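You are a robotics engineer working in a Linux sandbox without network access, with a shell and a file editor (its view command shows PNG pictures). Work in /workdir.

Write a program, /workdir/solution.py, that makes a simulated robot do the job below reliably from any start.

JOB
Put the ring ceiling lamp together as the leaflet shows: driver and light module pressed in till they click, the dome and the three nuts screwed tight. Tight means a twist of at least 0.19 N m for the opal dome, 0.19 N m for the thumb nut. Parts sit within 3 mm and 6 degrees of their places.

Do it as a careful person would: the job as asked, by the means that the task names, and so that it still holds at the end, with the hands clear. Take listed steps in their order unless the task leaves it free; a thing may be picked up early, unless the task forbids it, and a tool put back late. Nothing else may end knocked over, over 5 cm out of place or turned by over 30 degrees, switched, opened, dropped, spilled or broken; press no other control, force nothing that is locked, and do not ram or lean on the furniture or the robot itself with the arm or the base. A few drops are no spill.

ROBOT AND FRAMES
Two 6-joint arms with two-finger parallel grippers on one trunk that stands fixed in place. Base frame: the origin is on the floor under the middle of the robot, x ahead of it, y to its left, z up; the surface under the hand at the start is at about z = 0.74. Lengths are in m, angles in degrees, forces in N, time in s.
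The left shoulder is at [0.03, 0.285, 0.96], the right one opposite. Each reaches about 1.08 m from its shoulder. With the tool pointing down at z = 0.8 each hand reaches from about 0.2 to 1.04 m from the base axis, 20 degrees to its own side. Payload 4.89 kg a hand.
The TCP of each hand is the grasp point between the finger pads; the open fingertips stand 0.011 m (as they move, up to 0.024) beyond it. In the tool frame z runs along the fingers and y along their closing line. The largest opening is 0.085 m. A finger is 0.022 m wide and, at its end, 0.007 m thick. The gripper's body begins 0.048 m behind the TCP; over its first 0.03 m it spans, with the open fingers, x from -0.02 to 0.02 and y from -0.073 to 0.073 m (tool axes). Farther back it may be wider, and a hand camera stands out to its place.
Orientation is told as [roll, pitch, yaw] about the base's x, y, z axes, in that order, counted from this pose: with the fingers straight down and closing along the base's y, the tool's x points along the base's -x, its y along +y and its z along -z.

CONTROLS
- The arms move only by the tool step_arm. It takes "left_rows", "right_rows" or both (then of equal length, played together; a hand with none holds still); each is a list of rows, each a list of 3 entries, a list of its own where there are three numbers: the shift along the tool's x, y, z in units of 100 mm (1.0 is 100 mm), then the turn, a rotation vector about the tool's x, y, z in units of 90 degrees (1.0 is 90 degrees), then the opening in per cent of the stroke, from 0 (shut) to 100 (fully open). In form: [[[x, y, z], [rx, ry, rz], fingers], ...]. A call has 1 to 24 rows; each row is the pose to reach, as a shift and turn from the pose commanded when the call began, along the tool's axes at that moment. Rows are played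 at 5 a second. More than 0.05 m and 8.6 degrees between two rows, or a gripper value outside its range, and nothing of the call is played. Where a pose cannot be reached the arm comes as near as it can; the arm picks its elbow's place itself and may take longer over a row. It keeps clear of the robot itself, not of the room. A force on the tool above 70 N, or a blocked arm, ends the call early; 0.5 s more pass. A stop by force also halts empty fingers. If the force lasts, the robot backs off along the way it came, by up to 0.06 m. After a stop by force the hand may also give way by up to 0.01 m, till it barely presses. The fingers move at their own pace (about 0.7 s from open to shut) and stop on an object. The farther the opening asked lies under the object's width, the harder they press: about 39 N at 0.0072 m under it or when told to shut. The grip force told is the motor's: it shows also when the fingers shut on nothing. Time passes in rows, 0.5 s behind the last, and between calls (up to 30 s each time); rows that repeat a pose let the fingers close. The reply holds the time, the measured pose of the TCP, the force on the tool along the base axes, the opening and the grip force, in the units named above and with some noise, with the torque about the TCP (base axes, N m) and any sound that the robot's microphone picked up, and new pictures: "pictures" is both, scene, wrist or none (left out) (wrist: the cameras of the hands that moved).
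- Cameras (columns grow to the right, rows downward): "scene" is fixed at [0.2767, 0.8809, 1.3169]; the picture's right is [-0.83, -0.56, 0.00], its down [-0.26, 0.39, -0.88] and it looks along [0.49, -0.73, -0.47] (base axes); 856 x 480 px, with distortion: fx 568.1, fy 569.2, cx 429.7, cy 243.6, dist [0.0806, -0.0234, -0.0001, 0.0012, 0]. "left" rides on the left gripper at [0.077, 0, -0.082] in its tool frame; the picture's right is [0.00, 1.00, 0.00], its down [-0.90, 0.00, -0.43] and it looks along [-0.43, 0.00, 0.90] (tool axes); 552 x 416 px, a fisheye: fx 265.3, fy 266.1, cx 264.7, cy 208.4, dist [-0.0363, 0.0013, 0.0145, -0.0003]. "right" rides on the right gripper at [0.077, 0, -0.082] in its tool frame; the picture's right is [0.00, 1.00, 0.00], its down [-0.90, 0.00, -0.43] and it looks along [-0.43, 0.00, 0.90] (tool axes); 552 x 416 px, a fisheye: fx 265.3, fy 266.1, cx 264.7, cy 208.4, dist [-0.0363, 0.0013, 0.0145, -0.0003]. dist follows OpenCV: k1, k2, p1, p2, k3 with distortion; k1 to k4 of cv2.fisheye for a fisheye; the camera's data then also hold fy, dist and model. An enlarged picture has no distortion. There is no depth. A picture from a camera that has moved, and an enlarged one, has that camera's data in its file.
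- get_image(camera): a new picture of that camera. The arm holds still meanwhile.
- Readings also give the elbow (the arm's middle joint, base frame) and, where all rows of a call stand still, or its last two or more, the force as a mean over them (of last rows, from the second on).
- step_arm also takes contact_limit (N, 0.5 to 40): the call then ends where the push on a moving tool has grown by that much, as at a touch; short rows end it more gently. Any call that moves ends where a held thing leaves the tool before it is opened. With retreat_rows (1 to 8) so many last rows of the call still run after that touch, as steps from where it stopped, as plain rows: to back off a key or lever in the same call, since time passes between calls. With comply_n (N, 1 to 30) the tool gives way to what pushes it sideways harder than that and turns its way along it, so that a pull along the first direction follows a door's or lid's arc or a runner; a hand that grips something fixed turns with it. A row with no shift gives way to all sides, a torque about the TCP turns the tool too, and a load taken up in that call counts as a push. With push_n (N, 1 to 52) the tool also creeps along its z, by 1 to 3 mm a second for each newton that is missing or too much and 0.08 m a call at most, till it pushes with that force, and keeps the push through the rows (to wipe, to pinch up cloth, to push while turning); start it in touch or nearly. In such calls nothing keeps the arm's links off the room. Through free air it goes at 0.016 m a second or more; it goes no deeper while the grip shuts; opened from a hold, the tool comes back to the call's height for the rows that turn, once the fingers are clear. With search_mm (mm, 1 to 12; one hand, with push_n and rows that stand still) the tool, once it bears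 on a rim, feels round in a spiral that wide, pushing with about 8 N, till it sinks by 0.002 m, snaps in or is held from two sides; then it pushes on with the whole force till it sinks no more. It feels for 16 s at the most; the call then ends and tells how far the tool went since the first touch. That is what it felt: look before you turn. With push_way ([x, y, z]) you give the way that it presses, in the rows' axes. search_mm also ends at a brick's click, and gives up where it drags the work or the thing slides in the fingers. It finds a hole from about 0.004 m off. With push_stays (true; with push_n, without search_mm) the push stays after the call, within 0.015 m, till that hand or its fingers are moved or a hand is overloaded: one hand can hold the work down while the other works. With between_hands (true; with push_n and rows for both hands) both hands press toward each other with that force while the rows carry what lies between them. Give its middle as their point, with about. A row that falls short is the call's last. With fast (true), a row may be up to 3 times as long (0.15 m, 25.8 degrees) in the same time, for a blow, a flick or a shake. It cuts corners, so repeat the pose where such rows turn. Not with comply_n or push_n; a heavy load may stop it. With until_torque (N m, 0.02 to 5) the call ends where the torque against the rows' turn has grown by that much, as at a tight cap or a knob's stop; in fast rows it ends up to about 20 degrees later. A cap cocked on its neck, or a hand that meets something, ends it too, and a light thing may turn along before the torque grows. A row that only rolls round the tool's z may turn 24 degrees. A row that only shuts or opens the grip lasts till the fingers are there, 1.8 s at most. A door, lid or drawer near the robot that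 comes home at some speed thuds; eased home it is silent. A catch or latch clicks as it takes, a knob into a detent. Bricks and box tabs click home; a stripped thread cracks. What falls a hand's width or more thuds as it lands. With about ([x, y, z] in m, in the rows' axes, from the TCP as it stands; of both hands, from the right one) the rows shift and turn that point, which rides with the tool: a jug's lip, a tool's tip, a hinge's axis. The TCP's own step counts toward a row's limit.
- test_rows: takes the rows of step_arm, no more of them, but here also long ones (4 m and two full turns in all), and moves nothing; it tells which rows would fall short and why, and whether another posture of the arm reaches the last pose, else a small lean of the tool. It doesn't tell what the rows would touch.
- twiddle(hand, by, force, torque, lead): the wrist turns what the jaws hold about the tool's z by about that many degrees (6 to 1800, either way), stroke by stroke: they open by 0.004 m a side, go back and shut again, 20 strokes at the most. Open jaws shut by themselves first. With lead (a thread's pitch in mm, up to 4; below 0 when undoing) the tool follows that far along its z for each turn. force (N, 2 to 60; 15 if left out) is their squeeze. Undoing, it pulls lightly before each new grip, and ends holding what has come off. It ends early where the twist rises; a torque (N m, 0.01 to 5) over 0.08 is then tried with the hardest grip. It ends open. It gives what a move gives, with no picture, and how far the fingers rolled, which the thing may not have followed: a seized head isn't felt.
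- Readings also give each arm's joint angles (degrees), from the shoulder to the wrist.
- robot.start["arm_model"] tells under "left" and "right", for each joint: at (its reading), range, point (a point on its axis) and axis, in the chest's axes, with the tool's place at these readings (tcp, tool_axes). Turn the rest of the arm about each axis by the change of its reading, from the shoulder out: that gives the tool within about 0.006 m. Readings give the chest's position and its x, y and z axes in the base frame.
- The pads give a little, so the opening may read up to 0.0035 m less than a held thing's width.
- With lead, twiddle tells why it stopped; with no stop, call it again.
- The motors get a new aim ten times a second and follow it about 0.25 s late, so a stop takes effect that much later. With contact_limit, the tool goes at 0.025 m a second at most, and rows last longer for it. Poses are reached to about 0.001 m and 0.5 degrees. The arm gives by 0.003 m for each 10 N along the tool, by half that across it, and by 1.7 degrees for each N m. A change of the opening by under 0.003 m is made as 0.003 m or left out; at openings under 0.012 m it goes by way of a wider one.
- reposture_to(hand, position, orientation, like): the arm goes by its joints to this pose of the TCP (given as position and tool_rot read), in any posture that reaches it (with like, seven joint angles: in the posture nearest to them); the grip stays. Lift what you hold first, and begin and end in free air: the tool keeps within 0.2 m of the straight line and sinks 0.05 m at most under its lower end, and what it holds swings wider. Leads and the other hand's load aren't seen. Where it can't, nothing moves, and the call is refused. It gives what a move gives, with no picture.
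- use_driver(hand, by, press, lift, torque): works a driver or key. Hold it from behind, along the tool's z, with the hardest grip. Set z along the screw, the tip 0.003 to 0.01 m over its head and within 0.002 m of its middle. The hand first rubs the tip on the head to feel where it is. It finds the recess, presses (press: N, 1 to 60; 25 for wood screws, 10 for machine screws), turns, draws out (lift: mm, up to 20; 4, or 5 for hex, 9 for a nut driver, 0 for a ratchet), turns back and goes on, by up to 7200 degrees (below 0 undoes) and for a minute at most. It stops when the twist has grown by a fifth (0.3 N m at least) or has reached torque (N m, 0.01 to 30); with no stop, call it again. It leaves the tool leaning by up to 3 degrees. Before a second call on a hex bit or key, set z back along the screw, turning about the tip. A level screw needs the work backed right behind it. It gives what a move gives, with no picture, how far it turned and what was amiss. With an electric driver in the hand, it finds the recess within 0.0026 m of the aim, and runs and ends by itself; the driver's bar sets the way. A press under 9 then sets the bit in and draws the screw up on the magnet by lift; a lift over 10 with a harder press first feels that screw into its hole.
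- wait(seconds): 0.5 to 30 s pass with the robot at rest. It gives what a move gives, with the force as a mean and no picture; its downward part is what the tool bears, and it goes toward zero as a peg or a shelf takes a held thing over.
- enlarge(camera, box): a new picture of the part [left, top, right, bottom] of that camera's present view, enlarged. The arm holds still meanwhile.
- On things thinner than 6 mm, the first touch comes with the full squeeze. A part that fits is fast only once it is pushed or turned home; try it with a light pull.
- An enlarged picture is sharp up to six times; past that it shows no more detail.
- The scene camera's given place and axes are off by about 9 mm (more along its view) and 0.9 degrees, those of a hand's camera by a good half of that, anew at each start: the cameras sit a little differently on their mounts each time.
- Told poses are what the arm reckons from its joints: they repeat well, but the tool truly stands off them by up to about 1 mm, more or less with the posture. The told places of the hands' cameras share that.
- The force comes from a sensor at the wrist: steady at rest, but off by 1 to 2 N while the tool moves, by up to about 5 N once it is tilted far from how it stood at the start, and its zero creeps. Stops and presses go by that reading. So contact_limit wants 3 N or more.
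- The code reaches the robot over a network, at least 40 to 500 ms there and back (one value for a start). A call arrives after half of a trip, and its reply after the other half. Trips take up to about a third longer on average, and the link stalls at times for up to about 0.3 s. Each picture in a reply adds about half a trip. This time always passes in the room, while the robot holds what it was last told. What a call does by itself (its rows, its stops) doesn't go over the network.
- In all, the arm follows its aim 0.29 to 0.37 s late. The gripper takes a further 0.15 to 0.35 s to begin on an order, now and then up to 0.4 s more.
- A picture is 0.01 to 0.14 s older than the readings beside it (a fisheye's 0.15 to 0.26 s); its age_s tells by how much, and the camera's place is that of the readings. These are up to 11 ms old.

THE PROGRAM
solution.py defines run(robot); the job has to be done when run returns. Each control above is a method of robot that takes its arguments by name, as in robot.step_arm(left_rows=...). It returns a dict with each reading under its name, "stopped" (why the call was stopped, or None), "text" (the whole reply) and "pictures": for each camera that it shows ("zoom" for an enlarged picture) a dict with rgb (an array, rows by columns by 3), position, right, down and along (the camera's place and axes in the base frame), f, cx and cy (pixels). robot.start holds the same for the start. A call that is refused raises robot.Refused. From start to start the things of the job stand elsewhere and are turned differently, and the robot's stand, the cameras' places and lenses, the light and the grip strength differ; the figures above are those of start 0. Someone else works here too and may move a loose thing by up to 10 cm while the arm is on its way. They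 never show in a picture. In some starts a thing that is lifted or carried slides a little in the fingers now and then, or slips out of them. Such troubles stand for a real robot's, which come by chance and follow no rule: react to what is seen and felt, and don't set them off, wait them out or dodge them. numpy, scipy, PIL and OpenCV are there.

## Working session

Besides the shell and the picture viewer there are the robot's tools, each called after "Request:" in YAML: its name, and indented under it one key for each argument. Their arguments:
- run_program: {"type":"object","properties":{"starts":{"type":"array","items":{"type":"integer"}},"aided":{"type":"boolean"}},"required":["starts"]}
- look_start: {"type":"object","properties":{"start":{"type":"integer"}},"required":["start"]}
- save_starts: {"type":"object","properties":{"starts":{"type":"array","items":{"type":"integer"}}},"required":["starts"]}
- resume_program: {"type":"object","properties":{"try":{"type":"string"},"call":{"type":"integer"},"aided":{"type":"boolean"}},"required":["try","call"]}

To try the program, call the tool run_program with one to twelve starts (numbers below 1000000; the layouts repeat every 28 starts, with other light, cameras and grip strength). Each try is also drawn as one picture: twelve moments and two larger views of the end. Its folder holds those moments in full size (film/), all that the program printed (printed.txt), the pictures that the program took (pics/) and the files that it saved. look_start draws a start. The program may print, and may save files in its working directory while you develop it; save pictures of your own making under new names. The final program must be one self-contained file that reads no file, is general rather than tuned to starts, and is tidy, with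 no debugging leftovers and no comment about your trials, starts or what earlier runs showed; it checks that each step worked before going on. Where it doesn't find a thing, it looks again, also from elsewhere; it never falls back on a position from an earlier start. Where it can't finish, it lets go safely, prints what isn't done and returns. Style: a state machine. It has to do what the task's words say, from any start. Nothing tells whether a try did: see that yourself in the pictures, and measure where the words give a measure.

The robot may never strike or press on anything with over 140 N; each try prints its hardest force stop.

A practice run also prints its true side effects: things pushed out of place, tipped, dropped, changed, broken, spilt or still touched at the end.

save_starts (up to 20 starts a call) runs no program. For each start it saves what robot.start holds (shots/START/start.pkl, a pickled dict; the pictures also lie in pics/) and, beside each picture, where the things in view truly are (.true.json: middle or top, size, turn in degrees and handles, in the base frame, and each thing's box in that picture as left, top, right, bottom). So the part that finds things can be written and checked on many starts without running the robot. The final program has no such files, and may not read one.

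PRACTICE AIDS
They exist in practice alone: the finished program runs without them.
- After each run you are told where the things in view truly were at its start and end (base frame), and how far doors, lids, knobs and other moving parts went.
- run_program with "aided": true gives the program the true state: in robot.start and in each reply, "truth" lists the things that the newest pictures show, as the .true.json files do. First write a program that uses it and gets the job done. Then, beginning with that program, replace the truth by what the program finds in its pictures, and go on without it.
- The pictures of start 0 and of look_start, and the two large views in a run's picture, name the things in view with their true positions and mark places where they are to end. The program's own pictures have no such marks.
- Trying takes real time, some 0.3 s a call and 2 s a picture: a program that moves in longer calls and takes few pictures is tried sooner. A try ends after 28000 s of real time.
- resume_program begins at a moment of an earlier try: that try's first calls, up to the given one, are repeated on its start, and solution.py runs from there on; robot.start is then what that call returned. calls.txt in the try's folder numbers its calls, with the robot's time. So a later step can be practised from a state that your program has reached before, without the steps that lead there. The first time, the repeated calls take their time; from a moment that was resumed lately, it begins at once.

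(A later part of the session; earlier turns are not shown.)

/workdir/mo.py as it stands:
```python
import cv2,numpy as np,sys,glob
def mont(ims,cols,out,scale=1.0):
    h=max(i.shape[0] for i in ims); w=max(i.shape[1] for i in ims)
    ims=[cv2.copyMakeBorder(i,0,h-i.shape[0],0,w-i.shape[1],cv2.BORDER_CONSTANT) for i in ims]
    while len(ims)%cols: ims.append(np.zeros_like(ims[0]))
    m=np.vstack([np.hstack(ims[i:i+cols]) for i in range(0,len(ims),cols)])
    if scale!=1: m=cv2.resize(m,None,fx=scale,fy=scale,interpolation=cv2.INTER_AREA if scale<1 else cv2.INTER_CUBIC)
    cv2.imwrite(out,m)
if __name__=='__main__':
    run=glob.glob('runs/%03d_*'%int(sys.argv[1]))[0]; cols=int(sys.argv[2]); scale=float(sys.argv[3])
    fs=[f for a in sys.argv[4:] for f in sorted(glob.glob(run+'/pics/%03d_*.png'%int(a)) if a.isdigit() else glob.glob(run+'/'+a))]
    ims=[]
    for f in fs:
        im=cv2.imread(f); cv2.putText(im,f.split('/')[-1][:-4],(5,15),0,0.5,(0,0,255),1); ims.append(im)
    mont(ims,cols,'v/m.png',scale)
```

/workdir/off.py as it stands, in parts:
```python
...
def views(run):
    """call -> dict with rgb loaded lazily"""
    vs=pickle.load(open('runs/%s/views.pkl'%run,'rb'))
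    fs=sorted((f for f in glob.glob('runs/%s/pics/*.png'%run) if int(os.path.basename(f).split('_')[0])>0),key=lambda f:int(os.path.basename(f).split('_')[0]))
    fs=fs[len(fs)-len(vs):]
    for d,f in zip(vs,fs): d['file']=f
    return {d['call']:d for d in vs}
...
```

```bash
cd /workdir; sed -n 230,570p src/g_job.py; cat dev/trace.py; cat off.py
```

```text
        self.bench = Bench(hand.shoulder, Thing(Lamp([]), clip_turn(views[0], thing.pose), 1.0, True))
        self.surveys = 0
        return State.SURVEY

    def choose(self):
        bench = self.bench
        if self.done == len(STEPS):
            return State.FINISH
        bench.things = [thing for thing in bench.things if any(map(thing.may_be, self.missing))]
        blocking = bench.in_the_way(self.left, STEPS[:self.done + 1])
        if not blocking and bench.lamp_shift().any():
            return State.DRAW_LAMP
        candidates = bench.candidates(self.step.shape, -0.3 - 0.3 * self.surveys)
        if not blocking and candidates and self.step.shape is PLATE:
            blocking = bench.lying_on(candidates[0])
        if not blocking + candidates:
            return State.SURVEY
        self.thing, self.aside = (blocking + candidates)[0], bool(blocking)
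        return State.LOOK

    def draw_lamp(self):
        hand, lamp, shift = self.use(self.left), self.bench.lamp, self.bench.lamp_shift()
        shift, self.bench.goal = unit(shift) * min(np.linalg.norm(shift), 0.07), None
        stud = max(lamp.pose.out(lamp.shape.studs.studs), key=lambda point: point @ shift)
        grip = hand.facing(stud + (STUD_TOP - 0.008 + fingertip(2 * STUD_RADIUS)) * UP, 0, 90.0)
        hand.asked = 0.04
        self.travel(hand, grip.at_height(self.ceiling))
        if hand.go(grip, step=0.005, contact_limit=5):
            hand.fingers(0.0)
            if hand.opening > STUD_RADIUS:
                hand.go(hand.aim.shifted(shift), step=0.005)
        hand.fingers(0.04)
        return State.INSPECT

    def look(self):
        bench, thing = self.bench, self.thing
        left, right = (apart(thing.pose.p, hand.shoulder) for hand in (self.left, self.right))
        hand = self.use(self.left if left < max(0.97, right + 0.2) else self.right)
        height, aside = (0.22 if thing.shape.wheel else TRAVEL), 70.0 * thing.failed_looks
        view = self.look_from(hand, hand.viewpoint(thing.pose.p, height, aside))
        bench.note(view, self.missing)
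        thing = min((other for other in bench.things if other.is_at(thing)), default=None,
                    key=lambda other: apart(other.pose.p, thing.pose.p))
        if thing is None:
            return State.CHOOSE
        shapes, others = [thing.shape], bench.others(thing, sure=True)
        if not thing.shape.wheel:
            view = hand.view(thing.pose.out((DRIVER if thing.shape.colour == GREY else NUT).bounds(0.025)))
            shapes = [shape for shape in self.missing if not shape.wheel and shape.colour == thing.shape.colour]
        found = identify(view, shapes, bench.standing(thing.pose).p, 0.016 + 0.016 * thing.failed_looks, others)
        if thing.sure and thing.shape in ON_SIDE:
            known = spot(view, thing.shape, thing.pose, 0.008, others, turned=False)
            found = known if known.share > found.share - 0.08 else found
        if found.share < found.shape.proof - 0.025 * self.surveys:
            thing.sure = False
            thing.failed_looks += 1
            return State.CHOOSE
        thing.shape, thing.pose, thing.sure, thing.quality = found.shape, found.pose, True, max(thing.quality, 0.0)
        self.thing = thing
        wanted = thing.shape.part is self.step.shape and not (thing.shape is PLATE and bench.lying_on(thing))
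        return State.PICK if wanted or self.aside else State.CHOOSE

    def pick(self):
        bench, thing = self.bench, self.thing
        grasp = self.grasp = bench.plan((self.left, self.right), thing, not self.aside or thing.shape in TIPPED)
        if grasp is None:
            return self.make_room()
        hand = self.use(grasp.hand)
        hand.asked = max(grasp.opening, 0.06)
        self.travel(hand, grasp.pose.at_height(self.ceiling))
        if Pose(R=grasp.pose.R @ DOWN).tilt > 20.0:
            hand.move(grasp.pose.shifted(0.07 * UP))
        points = thing.pose.out(thing.shape.bounds(0.012))
        view = hand.view(None if thing.shape.wheel else points)
        found = spot(view, thing.shape, thing.pose, 0.005, bench.others(thing, sure=True), turned=False)
        if found.share < 0.5 and found.count > 20:
            thing.sure = False
            return State.LOOK
        moved = found.pose.p - thing.pose.p
        grip = grasp.pose.shifted(moved * [1, 1, 0])
        thing.pose, hand.asked = found.pose, grasp.opening
        hand.move(grip.shifted(0.05 * UP))
        if not hand.go(grip, step=0.005, contact_limit=6):
            thing.sure = False
            return State.LOOK
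        hand.settle(grip)
        hand.fingers(0.0)
        if not hand.holds(grasp.width):
            self.let_go(0.016)
            thing.sure = False
            return State.LOOK
        self.held = hand.pose.inverse() @ thing.pose
        bench.things.remove(thing)
        hand.move(hand.aim.shifted(0.045 * UP), step=0.015)
        self.measure_hold()
        if grasp.final and thing.shape in TIPPED:
            thing.shape, self.held, grasp.final = thing.shape.righted, thing.shape.turned_up(self.held), False
        return State.ALIGN if grasp.final else State.SET_DOWN

    def make_room(self):
        """Chooses what to shift when no hand can get at the thing: its nearest neighbour or the lamp."""
        bench, thing, hands = self.bench, self.thing, (self.left, self.right)
        neighbours = [other for other in bench.likely() if other is not thing]
        if neighbours and bench.with_lamp(bench.lamp.shape).plan(hands, thing, False):
            self.thing = min(neighbours, key=lambda other: apart(other.pose.p, thing.pose.p) - other.shape.radius)
            self.aside = True
            return State.LOOK
        if not bench.uncover(hands, thing):
            thing.failed_looks = 2
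        return State.CHOOSE

    def set_down(self):
        hand, bench, thing = self.hand, self.bench, self.thing
        place = bench.free_place(thing, hand, self.left, self.held)
        if place is None:
            return State.PUT_DOWN
        self.travel(hand, bench.raised(hand, place @ self.held.inverse()).shifted(0.02 * UP))
        self.measure_hold()
        tool = bench.raised(hand, place @ self.held.inverse())
        hand.move(tool.shifted(0.012 * UP))
        if hand.go(tool.shifted(0.004 * UP), step=0.004, contact_limit=4):
            hand.go(tool.shifted(-0.006 * UP), step=0.001, contact_limit=4)
        self.let_go(0.016)
        hand.move(hand.aim.shifted(0.03 * UP), step=0.01)
        thing.pose = place
        bench.things.append(thing)
        missed, self.misses, self.brought = self.misses, 0, False
        return State.INSPECT if missed else State.CHOOSE

    def align(self):
        hand, bench = self.left, self.bench
        self.target = self.seating()
        if bench.lamp_shift().any() or Pose(R=self.target.R @ DOWN).tilt > 5.0 or self.misses >= 2:
            return State.SET_DOWN
        self.brought = True
        self.travel(hand, self.target.at_height(self.ceiling))
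        self.measure_hold()
        self.target = self.seating(self.target)
        if Pose(R=self.target.R @ DOWN).tilt > 5.0:
            return State.SET_DOWN
        if self.step.shape is not PLATE:
            lamp = self.find_lamp(hand.view(), 0.005, self.done)
            if lamp is None:
                return State.INSPECT
            moved = (bench.lamp.pose @ self.step.seat).inverse() @ lamp @ self.step.seat
            if np.linalg.norm(moved.p) > 0.001 or abs(moved.yaw) > 1.5:
                bench.lamp.pose = lamp
        return State.LOWER

    def lower(self):
        hand, step = self.left, self.step

        def above(foot):
            return self.target.shifted((foot - step.seat.p[2]) * UP)

        def sink(foot, pace):
            """Lets the part find its own way down; tells whether it came that far."""
            return any(hand.go(hand.aim.at_height(above(foot).p[2]), step=pace, contact_limit=8, comply_n=2)
                       for _ in range(2))

        self.target = self.seating(self.target)
        hand.move(self.target.at_height(self.ceiling))
        free = hand.go(above(step.mouth + 0.008), step=0.005, contact_limit=6)
        if free:
            self.measure_hold()
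            self.target = self.seating(self.target)
            hand.move(above(step.mouth + 0.004))
            free = sink(max(step.mouth - 0.008, step.rest + 0.002), 0.001)
        if free and step.shape.wheel:
            before = self.held
            self.measure_hold()
            free, self.held = (before.inverse() @ self.held).tilt < 2.5, before
        if free and (not step.shape.wheel and step.mouth < step.rest + 0.01 or sink(step.rest + 0.002, 0.004)):
            hand.go(hand.aim.at_height(above(step.rest - 0.004).p[2]), step=0.001, contact_limit=6)
        if not step.shape.wheel and above(step.rest + 0.0025).p[2] < hand.pose.p[2] < above(step.mouth + 0.003).p[2]:
            hand.play([hand.aim] * 4, push_n=6, search_mm=3)
            hand.aim, self.fixed = hand.pose, step.clicks and "snap" in hand.reply["text"]
        if not hand.holds(self.grasp.width):
            raise Stopped
        if hand.pose.p[2] > above(step.rest + 0.0025).p[2]:
            self.misses += 1
            hand.go(hand.aim.at_height(self.ceiling), step=0.005, contact_limit=15, comply_n=2)
            return State.ALIGN
        self.placed = True
        if step.thread:
            axis = self.bench.lamp.pose.out(step.seat.p)
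            self.held = hand.pose.inverse() @ Pose(axis).at_height(self.bench.table + step.rest)
            return State.TURN
        return State.PRESS if step.clicks else State.RELEASE

    def press(self):
        hand, step, lamp = self.left, self.step, self.bench.lamp.pose
        top = lamp.out(step.seat.p + (step.shape.height + fingertip(0.0)) * UP)
        if self.held is None:
            home = min((tool_pose(top, lamp.yaw + yaw) for yaw in WINDOWS), key=lambda pose: abs(hand.roll(pose)))
            hand.fingers(0.0)
            self.travel(hand, home.at_height(self.ceiling))
            hand.go(home.shifted(0.012 * UP), step=0.005, contact_limit=5)
            if hand.go(home.shifted(-0.004 * UP), step=0.002, contact_limit=5):
                self.brought = self.placed = False
                return State.INSPECT
        for push in (20, 26) if self.held else (25, 35):
            hand.play([hand.aim] * 8, push_n=push)
            self.fixed |= "snap" in hand.reply["text"]
            if self.fixed:
                break
        if self.held is None:
            self.fixed |= abs(hand.pose.p[2] - top[2]) < 0.001
            hand.move(hand.aim.at_height(self.ceiling), step=0.02)
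            return State.INSPECT
        return State.RELEASE

    def turn(self):
        hand, step = self.left, self.step
        first = self.turned == 0
        angle = min(60 * ((hand.roll(hand.aim) + ROLL) // 60), 120 if first and step.shape is NUT else 300)
        if step.shape is NUT:
            self.snug = self.twist(angle, 8.0 if first else 23.0, push_n=4, until_torque=0.15)
        else:
            self.snug = self.twist(angle, 8.0, push_n=6, until_torque=0.19)
        if not hand.holds(step.shape.width):
            raise Stopped
        if self.snug and self.turned < 0.6 * step.thread:
            self.twist(10.0, 4.0, push_n=4)
            self.snug = hand.reading("torque")[2] > 0.12
        if self.snug and first:
            self.twist(-min(self.turned + 30, ROLL - hand.roll(hand.aim)), 8.0)
            self.turned, self.snug, self.placed = 0.0, False, False
            self.misses += 1
            hand.go(hand.aim.at_height(self.ceiling), step=0.002, contact_limit=6)
            return State.ALIGN
        return State.REGRIP if self.turned < 1.5 * step.thread else State.RELEASE

    def regrip(self):
        hand, step, lamp = self.left, self.step, self.bench.lamp.pose
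        shape = step.shape
        foot = np.interp(self.turned, [0.0, step.thread], [step.rest, step.seat.p[2]])
        above = foot + shape.tips + fingertip(shape.width)
        centre = lamp.out(step.seat.p).copy()
        centre[2] = self.bench.table + above
        grip = max((pose for pose in (tool_pose(centre, lamp.yaw + yaw) for yaw in step.yaws) if hand.reaches(pose)),
                   key=hand.roll)
        lift = 0.03 * (shape is DOME) * UP
        if self.held is None:
            hand.asked = shape.width + shape.slack
            self.travel(hand, grip.at_height(self.ceiling))
        else:
            self.let_go(shape.slack)
            hand.move(hand.aim.shifted(lift), step=0.015)
            angle = hand.roll(grip) - hand.roll(hand.aim)
            count = int(abs(angle) // 23) + 1
            if not hand.play([hand.aim @ Pose(R=spin(-angle * k / count)) for k in range(1, count + 1)]):
                raise Stopped
        if hand.aim.p[2] > grip.p[2] + 0.005:
            hand.move(grip.at_height(hand.aim.p[2]))
            if not hand.go(grip, step=0.005, contact_limit=6):
                raise Stopped
        hand.settle(grip)
        hand.fingers(0.0)
        self.grasp = Grasp(hand, grip, shape.width, True)
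        self.held = Pose([0.0, 0.0, above - foot], DOWN)
        if not hand.holds(shape.width):
            return State.RELEASE
        return State.TIGHTEN if self.snug else State.TURN

    def tighten(self):
        """A stop by torque backs the hand off a little, so the last of the twist is given without one."""
        step = self.step
        self.snug = self.twist(45.0, 3.0, push_n=5, until_torque=step.torque)
        if not self.snug:
            return State.REGRIP
        self.twist(*((80.0, 16.0) if step.shape is NUT else (10.0, 4.0)), push_n=5)
        self.fixed = True
        return State.RELEASE

    def release(self):
        self.let_go(self.step.shape.slack)
        self.left.move(self.left.aim.at_height(self.ceiling), step=0.015)
        return State.INSPECT

    def inspect(self):
        hand, bench, step = self.use(self.left), self.bench, self.step
        steps = self.done + self.placed
        for attempt in range(4):
            pose = hand.viewpoint(bench.lamp.pose.p, 0.21 + 0.03 * attempt, 45.0 * wrap(attempt, 3))
            view = self.look_from(hand, pose, bench.lamp.pose.out(Lamp(STEPS[:steps]).bounds(0.004)))
            lamp = self.find_lamp(view, 0.005, steps)
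            if lamp:
                break
            bench.lamp.pose = self.find_lamp(hand.view(), 0.12, steps) or bench.lamp.pose
        else:
            return State.GIVE_UP
        bench.lamp.pose = lamp
        if self.held:
            return State.ALIGN
        self.placed = self.brought and self.sits(view)
        if not self.placed:
            self.brought, self.fixed, self.turned, self.misses = False, False, 0.0, 0
            return State.CHOOSE
        if (step.clicks or step.thread) and not self.fixed:
            return State.PRESS if step.clicks else State.REGRIP
        self.done += 1
        bench.lamp.shape = Lamp(STEPS[:self.done])
        self.begin_step()
        return State.CHOOSE

    def recover(self):
        hand = self.hand
        hand.rest()
        hand.aim, lost = hand.pose, self.held and not hand.holds(self.grasp.width)
        if self.held and (self.placed or lost):
            self.let_go(self.thing.shape.slack)
        if hand.aim.p[2] < self.ceiling:
            hand.go(hand.aim.at_height(self.ceiling), step=0.005, contact_limit=15)
        if self.held:
            return State.ALIGN if self.grasp.final else State.SET_DOWN
        if lost:
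            below = self.bench.standing(hand.pose).p
            self.bench.note(self.look_from(hand, hand.viewpoint(below, 0.24)), self.missing)
        return State.INSPECT if self.bench.lamp else State.SURVEY

    def give_up(self):
        if self.held and not self.placed:
            self.set_down()
        return State.PUT_DOWN

    def put_down(self):
        if self.held:
            self.hand.go(self.hand.aim.at_height(self.bench.table), step=0.004, contact_limit=5)
            self.let_go(self.thing.shape.slack)
        return State.FINISH

    def finish(self):
        for hand in (self.hand, self.left, self.right):
            self.park(hand)
        return State.END


def run(robot):
    Job(robot).run()

# ---- development only: tracing, overlays, checkpoints ----
import pickle,json,os,time,traceback,zlib
_LOG=open('log.txt','w'); _S=dict(n=0,calls=0,clock=0,job=None,state='',views=[])
def log(*a): print(*a,file=_LOG,flush=True)
def P(pose): return '(%s l%s y%.1f)'%(' '.join('%.1f'%x for x in pose.p*1000),','.join('%.1f'%x for x in lean_of(pose.R[:,2]*np.sign(pose.R[2,2]))[:2]),(pose if pose.R[2,2]>0 else Pose(R=pose.R@DOWN)).yaw)
def F(f): return '%s %s sh %.2f n %d'%(f.shape.name,P(f.pose),f.share,f.count)
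def draw(view,fits,others=()):
    im=view.rgb[:,:,::-1].astype(np.uint8).copy()
    for f in fits:
        p,n,s,px,ok=view.match(f.shape,f.pose,others,.0008)
        if len(p):
            for u,g in zip(view.project(p),ok&(np.abs(s)<np.maximum(.9*px,.0004))): cv2.circle(im,tuple((u*16).astype(int)),14,(0,255,0) if g else (0,0,255),-1,cv2.LINE_AA,4)
    return im
def _traced(fn,others_at):
    def g(view,shape,*a,**k):
        _S['depth']=_S.get('depth',0)+1
        try: f=fn(view,shape,*a,**k)
        finally: _S['depth']-=1
        if _S['depth']: _S.setdefault('inner',[]).append(f); return f
        if fn.__name__=='first_sight': log('     first',F(f[1])); _S['inner']=[]; return f
        _S['n']+=1; inner=_S.pop('inner',[])
        others=a[others_at] if others_at is not None and len(a)>others_at else ()
        extra=' held '+P(view.tool.inverse()@f.pose) if fn.__name__=='spot_held' else ' next '+', '.join('%s %.2f'%(x.shape.name,x.share) for x in sorted(inner,key=lambda x:-x.share) if x is not f and x.share>.5) if inner else ''
        log('     f%03d pic%s %s %s%s'%(_S['n'],getattr(view,'call','?'),fn.__name__,F(f),extra))
        cv2.imwrite('f%03d.jpg'%_S['n'],draw(view,[f],others)); return f
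    return g
class Spy:
    def __init__(self,robot,start=None,calls=0):
        self._r=robot; _S['calls']=calls; self.Refused=robot.Refused; self.start=start or robot.start
    def __getattr__(self,k):
        fn=getattr(self._r,k)
        def g(**kw):
            _S['calls']+=1
            try: r=fn(**kw)
            except self._r.Refused as e: log('     REFUSED',k,e); raise
            _S['clock']=r.get('clock',_S['clock'])
            if 'truth' in r: _S['truth']=r['truth']
            if k=='step_arm':
                h='left' if 'left_rows' in kw else 'right'; opts={a:b for a,b in kw.items() if not a.endswith('_rows')}; short=','.join('%s%s'%(a[:3],b) for a,b in opts.items())
                heard=[l for l in r['text'].split('\n') if 'heard' in l]
                if r['stopped'] or heard or 'push_n' in opts or 'until_torque' in opts:
                    log('     c%d %s %s p%s F%s T%s w%.1f g%.0f %s %s'%(_S['calls'],h[0],short,(np.array(r[h+'_position'])*1000).round(1).tolist(),r[h+'_force'],r[h+'_torque'],r[h+'_opening']*1000,r[h+'_gripper_force'],(r['stopped'] or '').split(';')[0].replace('stopped in ','').replace(' (left hand)','').replace('the torque grew by the amount asked','TORQUE')[:150].replace('the commanded pose now lies on the row\'s line, as far along as the tool got','').replace('the force on the tool changed by as much as was asked','CONTACT'),heard or ''))
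            return r
        return g
def _install():
    global spot,spot_held,calibrate,identify,first_sight
    identify=_traced(identify,2); first_sight=_traced(first_sight,None)
    spot=_traced(spot,2); spot_held=_traced(spot_held,None)
    cal=calibrate
    def calibrate(views,shape,pose,mount):
        _S['depth']=1; m,f=cal(views,shape,pose,mount); _S['depth']=0; _S['inner']=[]; d=Pose(CAMERA_AT,CAMERA_AXES).inverse()@m
        log('     cal',(d.p*1000).round(1),turn_of(d.R).round(2),F(f))
        for v in views: _S['n']+=1; cv2.imwrite('f%03d.jpg'%_S['n'],draw(v,[f]))
        return m,f
    view=Hand.view
    def hview(self,points=None):
        v=view(self,points); v.call=_S['calls']
        _S['views'].append(dict(call=v.call,hand=self.name,state=_S['state'],focal=v.focal,centre=v.centre,fisheye=v.fisheye,tool=(v.tool.p,v.tool.R),camera=(v.camera.p,v.camera.R),opening=v.opening,truth=_S.get('truth')))
        return v
    Hand.view=hview
    fl=Job.find_lamp
    def find_lamp(self,view,reach,steps):
        p=fl(self,view,reach,steps); log('     lamp',p and P(p)); return p
    Job.find_lamp=find_lamp
    plan=Bench.plan
    def bplan(self,*a):
        g=plan(self,*a); log('     grasp',g and (g.hand.name,P(g.pose),g.width,g.final,'roll %.0f stretch %.3f'%(g.hand.roll(g.pose),g.hand.stretch(g.pose)))); return g
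    Bench.plan=bplan
    enter=Job.enter
    def jenter(self,state):
        _S['state']=state.name; h=self.hand
        if state in(State.CHOOSE,State.INSPECT,State.ALIGN,State.RECOVER,State.LOOK) or (state is State.TURN and self.turned==0):
            r=self.robot; self.robot=self.left.robot=self.right.robot=None
            try: _S.setdefault('cp',{})[_S['calls']]=zlib.compress(pickle.dumps((state.name,_freeze(self))),1)
            finally: self.robot=self.left.robot=self.right.robot=r
        log('c%d t%.0f cpu%.0f %s %s%s w%.1f'%(_S['calls'],_S['clock'],time.process_time()-_S['cpu'],state.name,STEPS[self.done].shape.name if self.done<len(STEPS) else '',' turned %.0f'%self.turned if self.turned else '',h.opening*1000)+(' [%s %s%s]'%(self.thing.shape.name,P(self.thing.pose),' aside'*self.aside) if state is State.LOOK else ''))
        nxt=enter(self,state); _S.setdefault('trail',[]).append((state.name,self.done))
        if state is State.SURVEY: log('     things',' '.join('%s(%.0f,%.0f q%.1f)'%(t.shape.name,*(t.pose.p[:2]*1000),t.quality) for t in self.bench.things))
        return nxt
    Job.enter=jenter
_SH=dict(CANOPY=CANOPY,DRIVER=DRIVER,PLATE=PLATE,MODULE=MODULE,DOME=DOME,SLEEVE=SLEEVE,NUT=NUT,SMALL_RING=SMALL_RING,LARGE_RING=LARGE_RING,**{t.name:t for t in TIPPED})
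def _freeze(o,memo=None):
    memo={} if memo is None else memo
    if isinstance(o,Lamp): return ('@lamp',len(o.parts)-1)
    if isinstance(o,Shape): return ('@shape',[k for k,v in _SH.items() if v is o][0])
    if isinstance(o,collections.Counter): return ('@visits',{k.name:v for k,v in o.items()})
    if isinstance(o,(Job,Hand,Bench,Thing,Grasp,Pose)):
        if id(o) in memo: return ('@ref',id(o))
        memo[id(o)]=1; return ('@obj',id(o),type(o).__name__,{k:_freeze(v,memo) for k,v in o.__dict__.items() if k not in('reply','robot')})
    if isinstance(o,list): return [_freeze(x,memo) for x in o]
    if isinstance(o,np.ndarray) and o.ndim==2 and o.shape[0]>100 and o.dtype!=bool: return o.astype(np.float16)
    return o
def _thaw(o,memo):
    if isinstance(o,tuple) and o and isinstance(o[0],str) and o[0][0]=='@':
        if o[0]=='@lamp': return Lamp(STEPS[:o[1]])
        if o[0]=='@shape': return _SH[o[1]]
        if o[0]=='@visits': return collections.Counter({State[k]:v for k,v in o[1].items() if k in State.__members__})
        if o[0]=='@ref': return memo[o[1]]
        x=memo[o[1]]=object.__new__(globals()[o[2]]); x.__dict__.update({k:_thaw(v,memo) for k,v in o[3].items()}); return x
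    if isinstance(o,list): return [_thaw(x,memo) for x in o]
    if isinstance(o,np.ndarray) and o.dtype==np.float16: return o.astype(float)
    return o
def run(robot):
    _install(); _S['cpu']=time.process_time()
    try:
        if robot.start['clock']>0:
            folder,call=open('/workdir/resume.txt').read().split(); call=int(call)
            start=dict(pickle.load(open('/workdir/runs/%s/start.pkl'%folder,'rb'))); start.update({k:v for k,v in robot.start.items() if k!='pictures'})
            pickle.dump(start,open('start.pkl','wb'))
            spy=Spy(robot,start,call); name,frozen=pickle.loads(zlib.decompress(pickle.load(open('/workdir/runs/%s/cp.pkl'%folder,'rb'))[call]))
            fresh=Job(spy); job=_thaw(frozen,{})
            for a,b in((job,fresh),(job.left,fresh.left),(job.right,fresh.right),(job.bench,fresh.bench)):
                for k,v in b.__dict__.items(): a.__dict__.setdefault(k,v)
            if 'hook' in globals(): name=hook(job,name) or name
            job.run(State[name])
        else:
            pickle.dump(dict(robot.start),open('start.pkl','wb'))
            job=Job(Spy(robot))
            if 'hook' in globals(): hook(job,'SURVEY')
            job.run()
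        c=collections.Counter(s for s,_ in _S.get('trail',()))
        print('done %d t%.0f cpu%.0f'%(job.done,_S['clock'],time.process_time()-_S['cpu']),' '.join('%s%d'%(k[:6].lower(),v) for k,v in c.items() if k in('SURVEY','PICK','SET_DOWN','LOWER','RECOVER','DRAW_LAMP','PRESS','LOOK')))
    except Exception:
        log(traceback.format_exc()); print(traceback.format_exc()[-600:])
    finally:
        pickle.dump(_S.get('cp'),open('cp.pkl','wb')); pickle.dump(_S['views'],open('views.pkl','wb'))
from solution import *
import pickle,json,time,sys,collections,glob
from mo import mont
NAMES={'canopy':'lamp canopy','driver':'lamp driver','cover plate':'cover plate','light module':'light module','dome':'opal dome','small ring':'small light ring','large ring':'large light ring','sleeve':'spacer sleeve','nut':'thumb nut'}
ALLS=[CANOPY,DRIVER,PLATE,MODULE,DOME,SLEEVE,NUT,SMALL_RING,LARGE_RING]
def load(d):
    axes=d['tool'][1]@CAMERA_AXES
    pic=dict(rgb=d['rgb'],right=axes[:,0],down=axes[:,1],along=axes[:,2],f=d['focal'][0],fy=d['focal'][1],cx=d['centre'][0],cy=d['centre'][1])
    if d['fisheye'] is not None: pic.update(model='fisheye',dist=d['fisheye'])
    v=View(pic,d['tool'][0],d['opening'],Pose(CAMERA_AT,CAMERA_AXES)); v.camera=Pose(*d['camera']); return v
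def paint(ch):
    im=np.zeros(ch.seen.shape+(3,),np.uint8); im[ch.bare]=(120,150,160); im[ch.dark]=(60,30,30); im[ch.white]=255; im[ch.brass]=(0,180,255); return im
import os
def views(run):
    """call -> dict with rgb loaded lazily"""
    vs=pickle.load(open('runs/%s/views.pkl'%run,'rb'))
    fs=sorted((f for f in glob.glob('runs/%s/pics/*.png'%run) if int(os.path.basename(f).split('_')[0])>0),key=lambda f:int(os.path.basename(f).split('_')[0]))
    fs=fs[len(fs)-len(vs):]
    for d,f in zip(vs,fs): d['file']=f
    return {d['call']:d for d in vs}
def vload(d):
    d=dict(d); d['rgb']=cv2.imread(d['file'])[:,:,::-1]; return load(d)
def rough(view,found):
    part, pose = found.shape.part, found.pose @ found.shape.frame
    side = unit(pose.into(view.camera.p))[2]
    if part.marks is None or abs(side) < 0.3: return np.nan
    patch = lattice(1.0, 0.05) * [*part.marks[:2],0] + part.height * (side > 0) * UP
    grey = ndimage.map_coordinates(view.channels[part.marks[3]], view.project(pose.out(patch)).T[::-1], order=1, mode="nearest")
    fine, coarse = (ndimage.gaussian_filter(grey.reshape(41, 41), blur) for blur in (1.0, 4.0))
    return round(float(np.std(fine-coarse)),3)
def thaw(run,call):
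    """a Job from a checkpoint, without a robot"""
    import zlib,re,solution as S
    src=open('dev/trace.py').read(); ns=dict(vars(S)); exec(src[src.index('_SH=dict'):src.index('def run(robot)')],ns)
    cp=pickle.load(open('runs/%s/cp.pkl'%run,'rb')); name,frozen=pickle.loads(zlib.decompress(cp[call]))
    job=ns['_thaw'](frozen,{}); start=pickle.load(open('runs/%s/start.pkl'%run,'rb'))
    for h in (job.left,job.right):
        h.reply=dict(start); h.reply[h.name+'_position']=h.aim.p; h.reply[h.name+'_tool_rot']=Rotation.from_matrix(h.aim.R@DOWN).as_euler('xyz',degrees=True)
    return job
def plan_view(job,out='v/m.png'):
    b=job.bench; im=np.zeros(GRID.shape[:2]+(3,),np.uint8); im[b.beyond<0]=(120,150,160); im[b.top]=(150,180,190)
    for t in b.others():
        for c,i,o,lo,hi in t.shape.tubes:
            u=cells_of(t.pose.out(c)); cv2.circle(im,tuple((u*16).astype(int)),int(o/CELL*16),(0,0,255) if t.sure else (255,0,0),1,cv2.LINE_AA,4)
    cv2.imwrite(out,cv2.resize(im[::-1,::-1],None,fx=1.5,fy=1.5))
```

```bash
cd /workdir; cat t7.py; cat ed.py; cat build.sh; grep -n "c31[0-9]\|c32[0-9]\|c33[0-9]" runs/030_start64/log.txt | cut -c1-220; ls runs/030_start64/pics | sed -n 60,90p
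```

```text
from t6 import *
import t6
SL=float(sys.argv[1]); OFF=eval(sys.argv[2]); SIDE=eval(sys.argv[3]); X=float(sys.argv[4]); LEAST=float(sys.argv[5])
S.Dome.tubes=[(MIDDLE,-1.,r,0.,h) for r,h in ((.0292,.03),(.0267,.0335),(.0237,.0365),(.0197,.04))]
def gp(opening):
    tip, pad = fingertip(opening), opening / 2
    half = [((-0.011, pad, tip - 0.008), (0.011, pad + 0.008, tip)),
            ((-0.011, pad, tip - 0.038), (0.011, pad + 0.015, tip - 0.007)),
            ((-0.020, pad + 0.002, tip - 0.046), (0.020, pad + 0.017, tip - 0.036)),
            ((-X, 0.6 * pad, tip - 0.064), (X, pad + 0.034, tip - 0.044)),
            ((-0.020, 0.6 * pad, tip - 0.064), (0.020, pad + 0.017, tip - 0.044)),
            ((-X, 0.3 * pad, tip - 0.082), (X, 0.6 * pad + 0.051, tip - 0.064)),
            ((-0.020, 0.3 * pad, tip - 0.082), (0.020, 0.6 * pad + 0.02, tip - 0.064)),
            ((-X, 0.0, -0.105), (X, 0.074, tip - 0.082))]
    boxes = half + [((a[0], -b[1], a[2]), (b[0], -a[1], b[2])) for a, b in half]+list(gripper_boxes(opening)[12:])
    points, spare = [], []
    for index, (low, high) in enumerate(boxes):
        step, room = (0.005, 0.0) if index < 16 else (0.012, 0.006)
        box = np.array(list(itertools.product(*(np.linspace(a, b, int((b - a) / step) + 2) for a, b in zip(low, high)))))
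        points.append(box[np.any((box == low) | (box == high), 1)])
        spare.append(np.full(len(points[-1]), room))
    return np.vstack(points), np.concatenate(spare)
def plan(self,hands,thing,final):
    hand=hands[0]; shape=thing.shape; skins={}
    for side in SIDE:
      for lean in range(0,46,9):
        for yaw in range(0,360,15):
            w=round(np.ptp(shape.cloud@heading(yaw+90)),3); op=w+SL
            if op>STROKE: continue
            if w not in skins: skins[w]=gp(op)
            for tilt in {lean,-lean}:
              for off in OFF:
                h=.004+.011*np.sin(np.radians(lean))+PAD*np.cos(np.radians(lean))+(op/2)*abs(np.sin(np.radians(side)))
                tool=tool_pose(thing.pose.out(off*heading(yaw)+h*UP),thing.pose.yaw+yaw,tilt*heading(thing.pose.yaw+yaw+90)+side*heading(thing.pose.yaw+yaw))
                g=Grasp(hand,tool.shifted(-tool.R[:,2]*(fingertip(w)-PAD)),w,False)
                if self.clearance(hand,g.pose,skins[w],thing)>LEAST: return g
S.Bench.plan=plan
o=[]
for name,k in (('sleeve on its side',6),('nut on its side',10)):
    R=[r for r in Pool(2).map(one,[(name,k,s) for s in range(24)]) if r]
    o+=[name,'%d/%d'%(sum(r[0] for r in R),len(R)),[r[2:4] for r in R if not r[0]][:4],'%.1fs'%max(r[4] for r in R)]
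print(sys.argv[1:],*o)
def sub(path, old, new, count=1):
    s=open(path).read()
    assert s.count(old)>=1, (path, old[:70])
    open(path,'w').write(s.replace(old,new,count))
def between(path, start, end, new):
    s=open(path).read(); a=s.index(start); b=s.index(end,a+1) if end else len(s)
    open(path,'w').write(s[:a]+new+s[b:])
A,B,C,D,E,F,G=['src/%s.py'%n for n in 'a_head b_shapes c_view d_find e_hand f_bench g_job'.split()]
#!/bin/bash
# build.sh [dev tails...]
cat src/*.py "$@" > solution.py; python3 -c "import solution"
150:     f058 pic316 spot_held sleeve (555.0 248.6 785.2 l0.0,0.3 y-0.4) sh 1.00 n 44 held (0.6 0.0 32.5 l0.2,0.4 y-15.1)
151:c316 t602 cpu44 ALIGN sleeve w17.5
152:     c317 l  p[815.5, 160.3, 909.9] F[0.3, 0.4, -0.6] T[-0.08, 0.04, -0.02] w0.0 g31 row 13: the held thing left the tool 
153:c317 t606 cpu44 RECOVER sleeve w0.0
154:c323 t614 cpu45 INSPECT sleeve w85.2
155:     f059 pic326 spot lamp (749.2 159.7 740.1 l0.0,0.0 y-89.0) sh 0.88 n 456
157:     f060 pic326 spot sleeve (815.5 160.9 794.0 l0.0,0.0 y-88.9) sh 0.00 n 53
158:c326 t618 cpu45 CHOOSE sleeve w85.2
159:c326 t618 cpu45 LOOK sleeve w85.2 [sleeve (656.5 368.4 740.0 l0.0,0.0 y0.0)]
160:     f061 pic330 identify sleeve (656.8 367.8 740.1 l-0.0,0.0 y-0.0) sh 0.96 n 80 next 
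161:c330 t623 cpu46 PICK sleeve w85.2
163:     f062 pic333 spot sleeve (656.7 367.8 740.2 l0.0,0.1 y0.1) sh 0.97 n 80
130_left.png
135_left.json
135_left.png
143_zoom.json
143_zoom.png
146_left.json
146_left.png
147_zoom.json
147_zoom.png
151_zoom.json
151_zoom.png
161_zoom.json
161_zoom.png
164_zoom.json
164_zoom.png
165_left.json
165_left.png
170_zoom.json
170_zoom.png
183_zoom.json
183_zoom.png
186_left.json
186_left.png
187_zoom.json
187_zoom.png
191_zoom.json
191_zoom.png
200_zoom.json
200_zoom.png
204_zoom.json
204_zoom.png
```

```bash
cd /workdir; cat t6.py; cat dev/x5.py; cat dev/x6.py; cat dev/common.py; cat > t.py <<'E'
from off import *
V=views('030_start64')
print([(c,d['state'],d['file'][-14:]) for c,d in V.items() if 310<c<335])
mont([cv2.imread(V[c]['file']) for c in V if 317<c<328],2,'v/m.png')
E
python3 t.py
```

```text
from off import *
from multiprocessing import Pool
import solution as S
SH={s.name:s for s in TIPPED+[NUT,SLEEVE,MODULE,DOME,DRIVER]}
def one(a):
    name,k,seed=a; rng=np.random.default_rng(seed); shape=SH[name]
    b=job.bench.with_lamp(Lamp(STEPS[:k])); b.lamp.pose=b.lamp.pose.turned(rng.uniform(0,360)*UP); fl=.0311 if k>1 else .005
    for _ in range(2000):
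        r=np.sqrt(rng.uniform(0,.088**2)); p=b.lamp.pose.out(r*heading(rng.uniform(0,360))+fl*UP); pose=Pose(p,spin(rng.uniform(0,360)))
        pts=b.lamp.pose.into(pose.out(np.vstack([shape.cloud,shape.cloud*.5+shape.cloud.mean(0)/2])))
        hit=False
        for c,i,o,lo,hi in b.lamp.shape.tubes:
            d=np.hypot(*(pts-c)[:,:2].T)
            if hi>fl+.008 and ((d>i)&(d<o)&(pts[:,2]>lo)&(pts[:,2]<hi)).any() or hi>fl+.008 and lo<fl+.01 and i<0 and apart(c,pts.mean(0))<o+.008: hit=True; break
        if not hit and r<.08: break
    else: return None
    t=Thing(shape,pose,1,True); b.things=[t]; t0=time.time()
    g=b.plan((job.left,),t,False)
    loc=b.lamp.pose.into(p)
    return (g is not None, g and round(Pose(R=g.pose.R@DOWN).tilt), round(r*1000), round(abs(wrap(bearing(loc)-90,120))), time.time()-t0)
job=thaw('030_start64',326)
if __name__=='__main__':
    print(len(gripper_points(.03)[0]))
    for name,k in (('sleeve on its side',5),('sleeve on its side',7),('sleeve',6),('nut',9),('nut on its side',9),('nut on its side',11),('nut on its head',10),('light module',2),('light module on its side',2),('driver',0)):
        R=[r for r in Pool(2).map(one,[(name,k,s) for s in range(24)]) if r]
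        print(name,k,'%d/%d'%(sum(r[0] for r in R),len(R)),'leans',sorted(r[1] for r in R if r[0])[::3],'fail',[r[2:4] for r in R if not r[0]][:9],'%.1fs'%max(r[4] for r in R))

def hook(job,name):
    pick=Job.pick; n=collections.Counter(); odd=int(job.robot.start['left_position'][2]*1e4)%2
    def pick2(self):
        part=self.thing.shape.part
        if part not in (DRIVER,MODULE,DOME,SLEEVE): return pick(self)
        if n[part]==1 and self.thing.shape in ON_SIDE and part is not SLEEVE and odd:
            n[part]+=1; self.thing.pose=self.thing.pose.turned(180*UP); log('X flipped')
        s=pick(self)
        if n[part]==0 and s is State.ALIGN:
            n[part]+=1; hand=self.hand
            hand.move(hand.aim.shifted(.02*UP))
            mid=(hand.pose@self.held).out([0,0,part.height/2])
            cands=[hand.aim.turned(a*hand.aim.R[:,k],mid) for a in (60,-60,48,-48) for k in ((0,) if part is DRIVER and False else (1,))]
            skin=gripper_points(STROKE)
            ok=[p for p in cands if self.bench.clearance(hand,p,skin,None)>.005]
            if not ok: log('X no tilt'); n[part]=0; return s
            hand.move(ok[0]); hand.fingers(STROKE); hand.rest(); hand.fingers(0.0); log('X dropped',part.name)
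            return State.RECOVER
        return s
    Job.pick=pick2
    ins=Job.inspect
    def inspect(self):
        s=ins(self)
        if self.done==6: return State.FINISH
        return s
    Job.inspect=inspect

def hook(job,name):
    ins=Job.inspect; stop=int(open('/workdir/stop.txt').read())
    def inspect(self):
        s=ins(self)
        return State.FINISH if self.done>=stop else s
    Job.inspect=inspect

# ---- development only ----
import pickle,json
LOG=[]
_fit=fit
def draw(view,fits,others=()):
    im=view.rgb[:,:,::-1].astype(np.uint8).copy()
    for f in fits:
        p,n,s,px,ok=view.match(f.shape,f.pose,others,.0008)
        if len(p):
            for u,g in zip(view.project(p),ok&(np.abs(s)<np.maximum(.9*px,.0004))): cv2.circle(im,tuple((u*16).astype(int)),14,(0,255,0) if g else (0,0,255),-1,cv2.LINE_AA,4)
    return im
def P(pose): return '(%s | lean %s yaw %.2f)'%((pose.p*1000).round(2).tolist(),lean_of(pose.R[:,2]*np.sign(pose.R[2,2]))[:2].round(2).tolist(),(pose if pose.R[2,2]>0 else Pose(R=pose.R@DOWN)).yaw)
def F(f): return '%s %s share %.2f n %d sd %s'%(f.shape.name,P(f.pose),f.share,f.count,np.r_[f.spread[:3]*1000,np.degrees(f.spread[3:])].round(2).tolist())
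def extra(r):
    return ' ; '.join(l for l in r['text'].split('\n') if not l.startswith(('left_','right_','clock','chest')) and 'joints allow' not in l)
def show(h,tag=''):
    print('%s t=%.0f %s F %s T %s w %.1f g %s %s'%(tag,h.reply['clock'],P(h.pose),h.reading('force').tolist(),h.reading('torque').tolist(),h.opening*1000,h.reading('gripper_force'),extra(h.reply)))
def around(shape,pose,margin=.01):
    r=shape.radius+margin; top=STUD_TOP if shape is CANOPY else shape.height
    return pose.out(lathe([(r,0),(r if shape is not CANOPY else .07+margin,top)],12))
def scene_zoom(robot,p,half=45):
    pic=robot.start['pictures'].get('scene') or SCENE
    q=np.array(p)-pic['position']; u=np.array([q@pic['right'],q@pic['down']])/(q@pic['along'])*pic['f']+[pic['cx'],pic['cy']]
    return robot.enlarge(camera='scene',box=[int(u[0]-half*1.78),int(u[1]-half),int(u[0]+half*1.78),int(u[1]+half)])['pictures']['zoom']
class Proxy:
    def __init__(self,robot,start):
        self._r=robot; base=pickle.load(open('/workdir/shots/%d/start.pkl'%start,'rb'))
        self.start=dict(base); self.start.update({k:v for k,v in robot.start.items() if k!='pictures'})
    def __getattr__(self,k): return getattr(self._r,k)
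[(316, 'PICK', 's/361_zoom.png'), (323, 'RECOVER', 's/368_left.png'), (326, 'INSPECT', 's/371_zoom.png'), (329, 'LOOK', 's/374_left.png'), (330, 'LOOK', 's/375_zoom.png'), (333, 'PICK', 's/378_zoom.png')]
```

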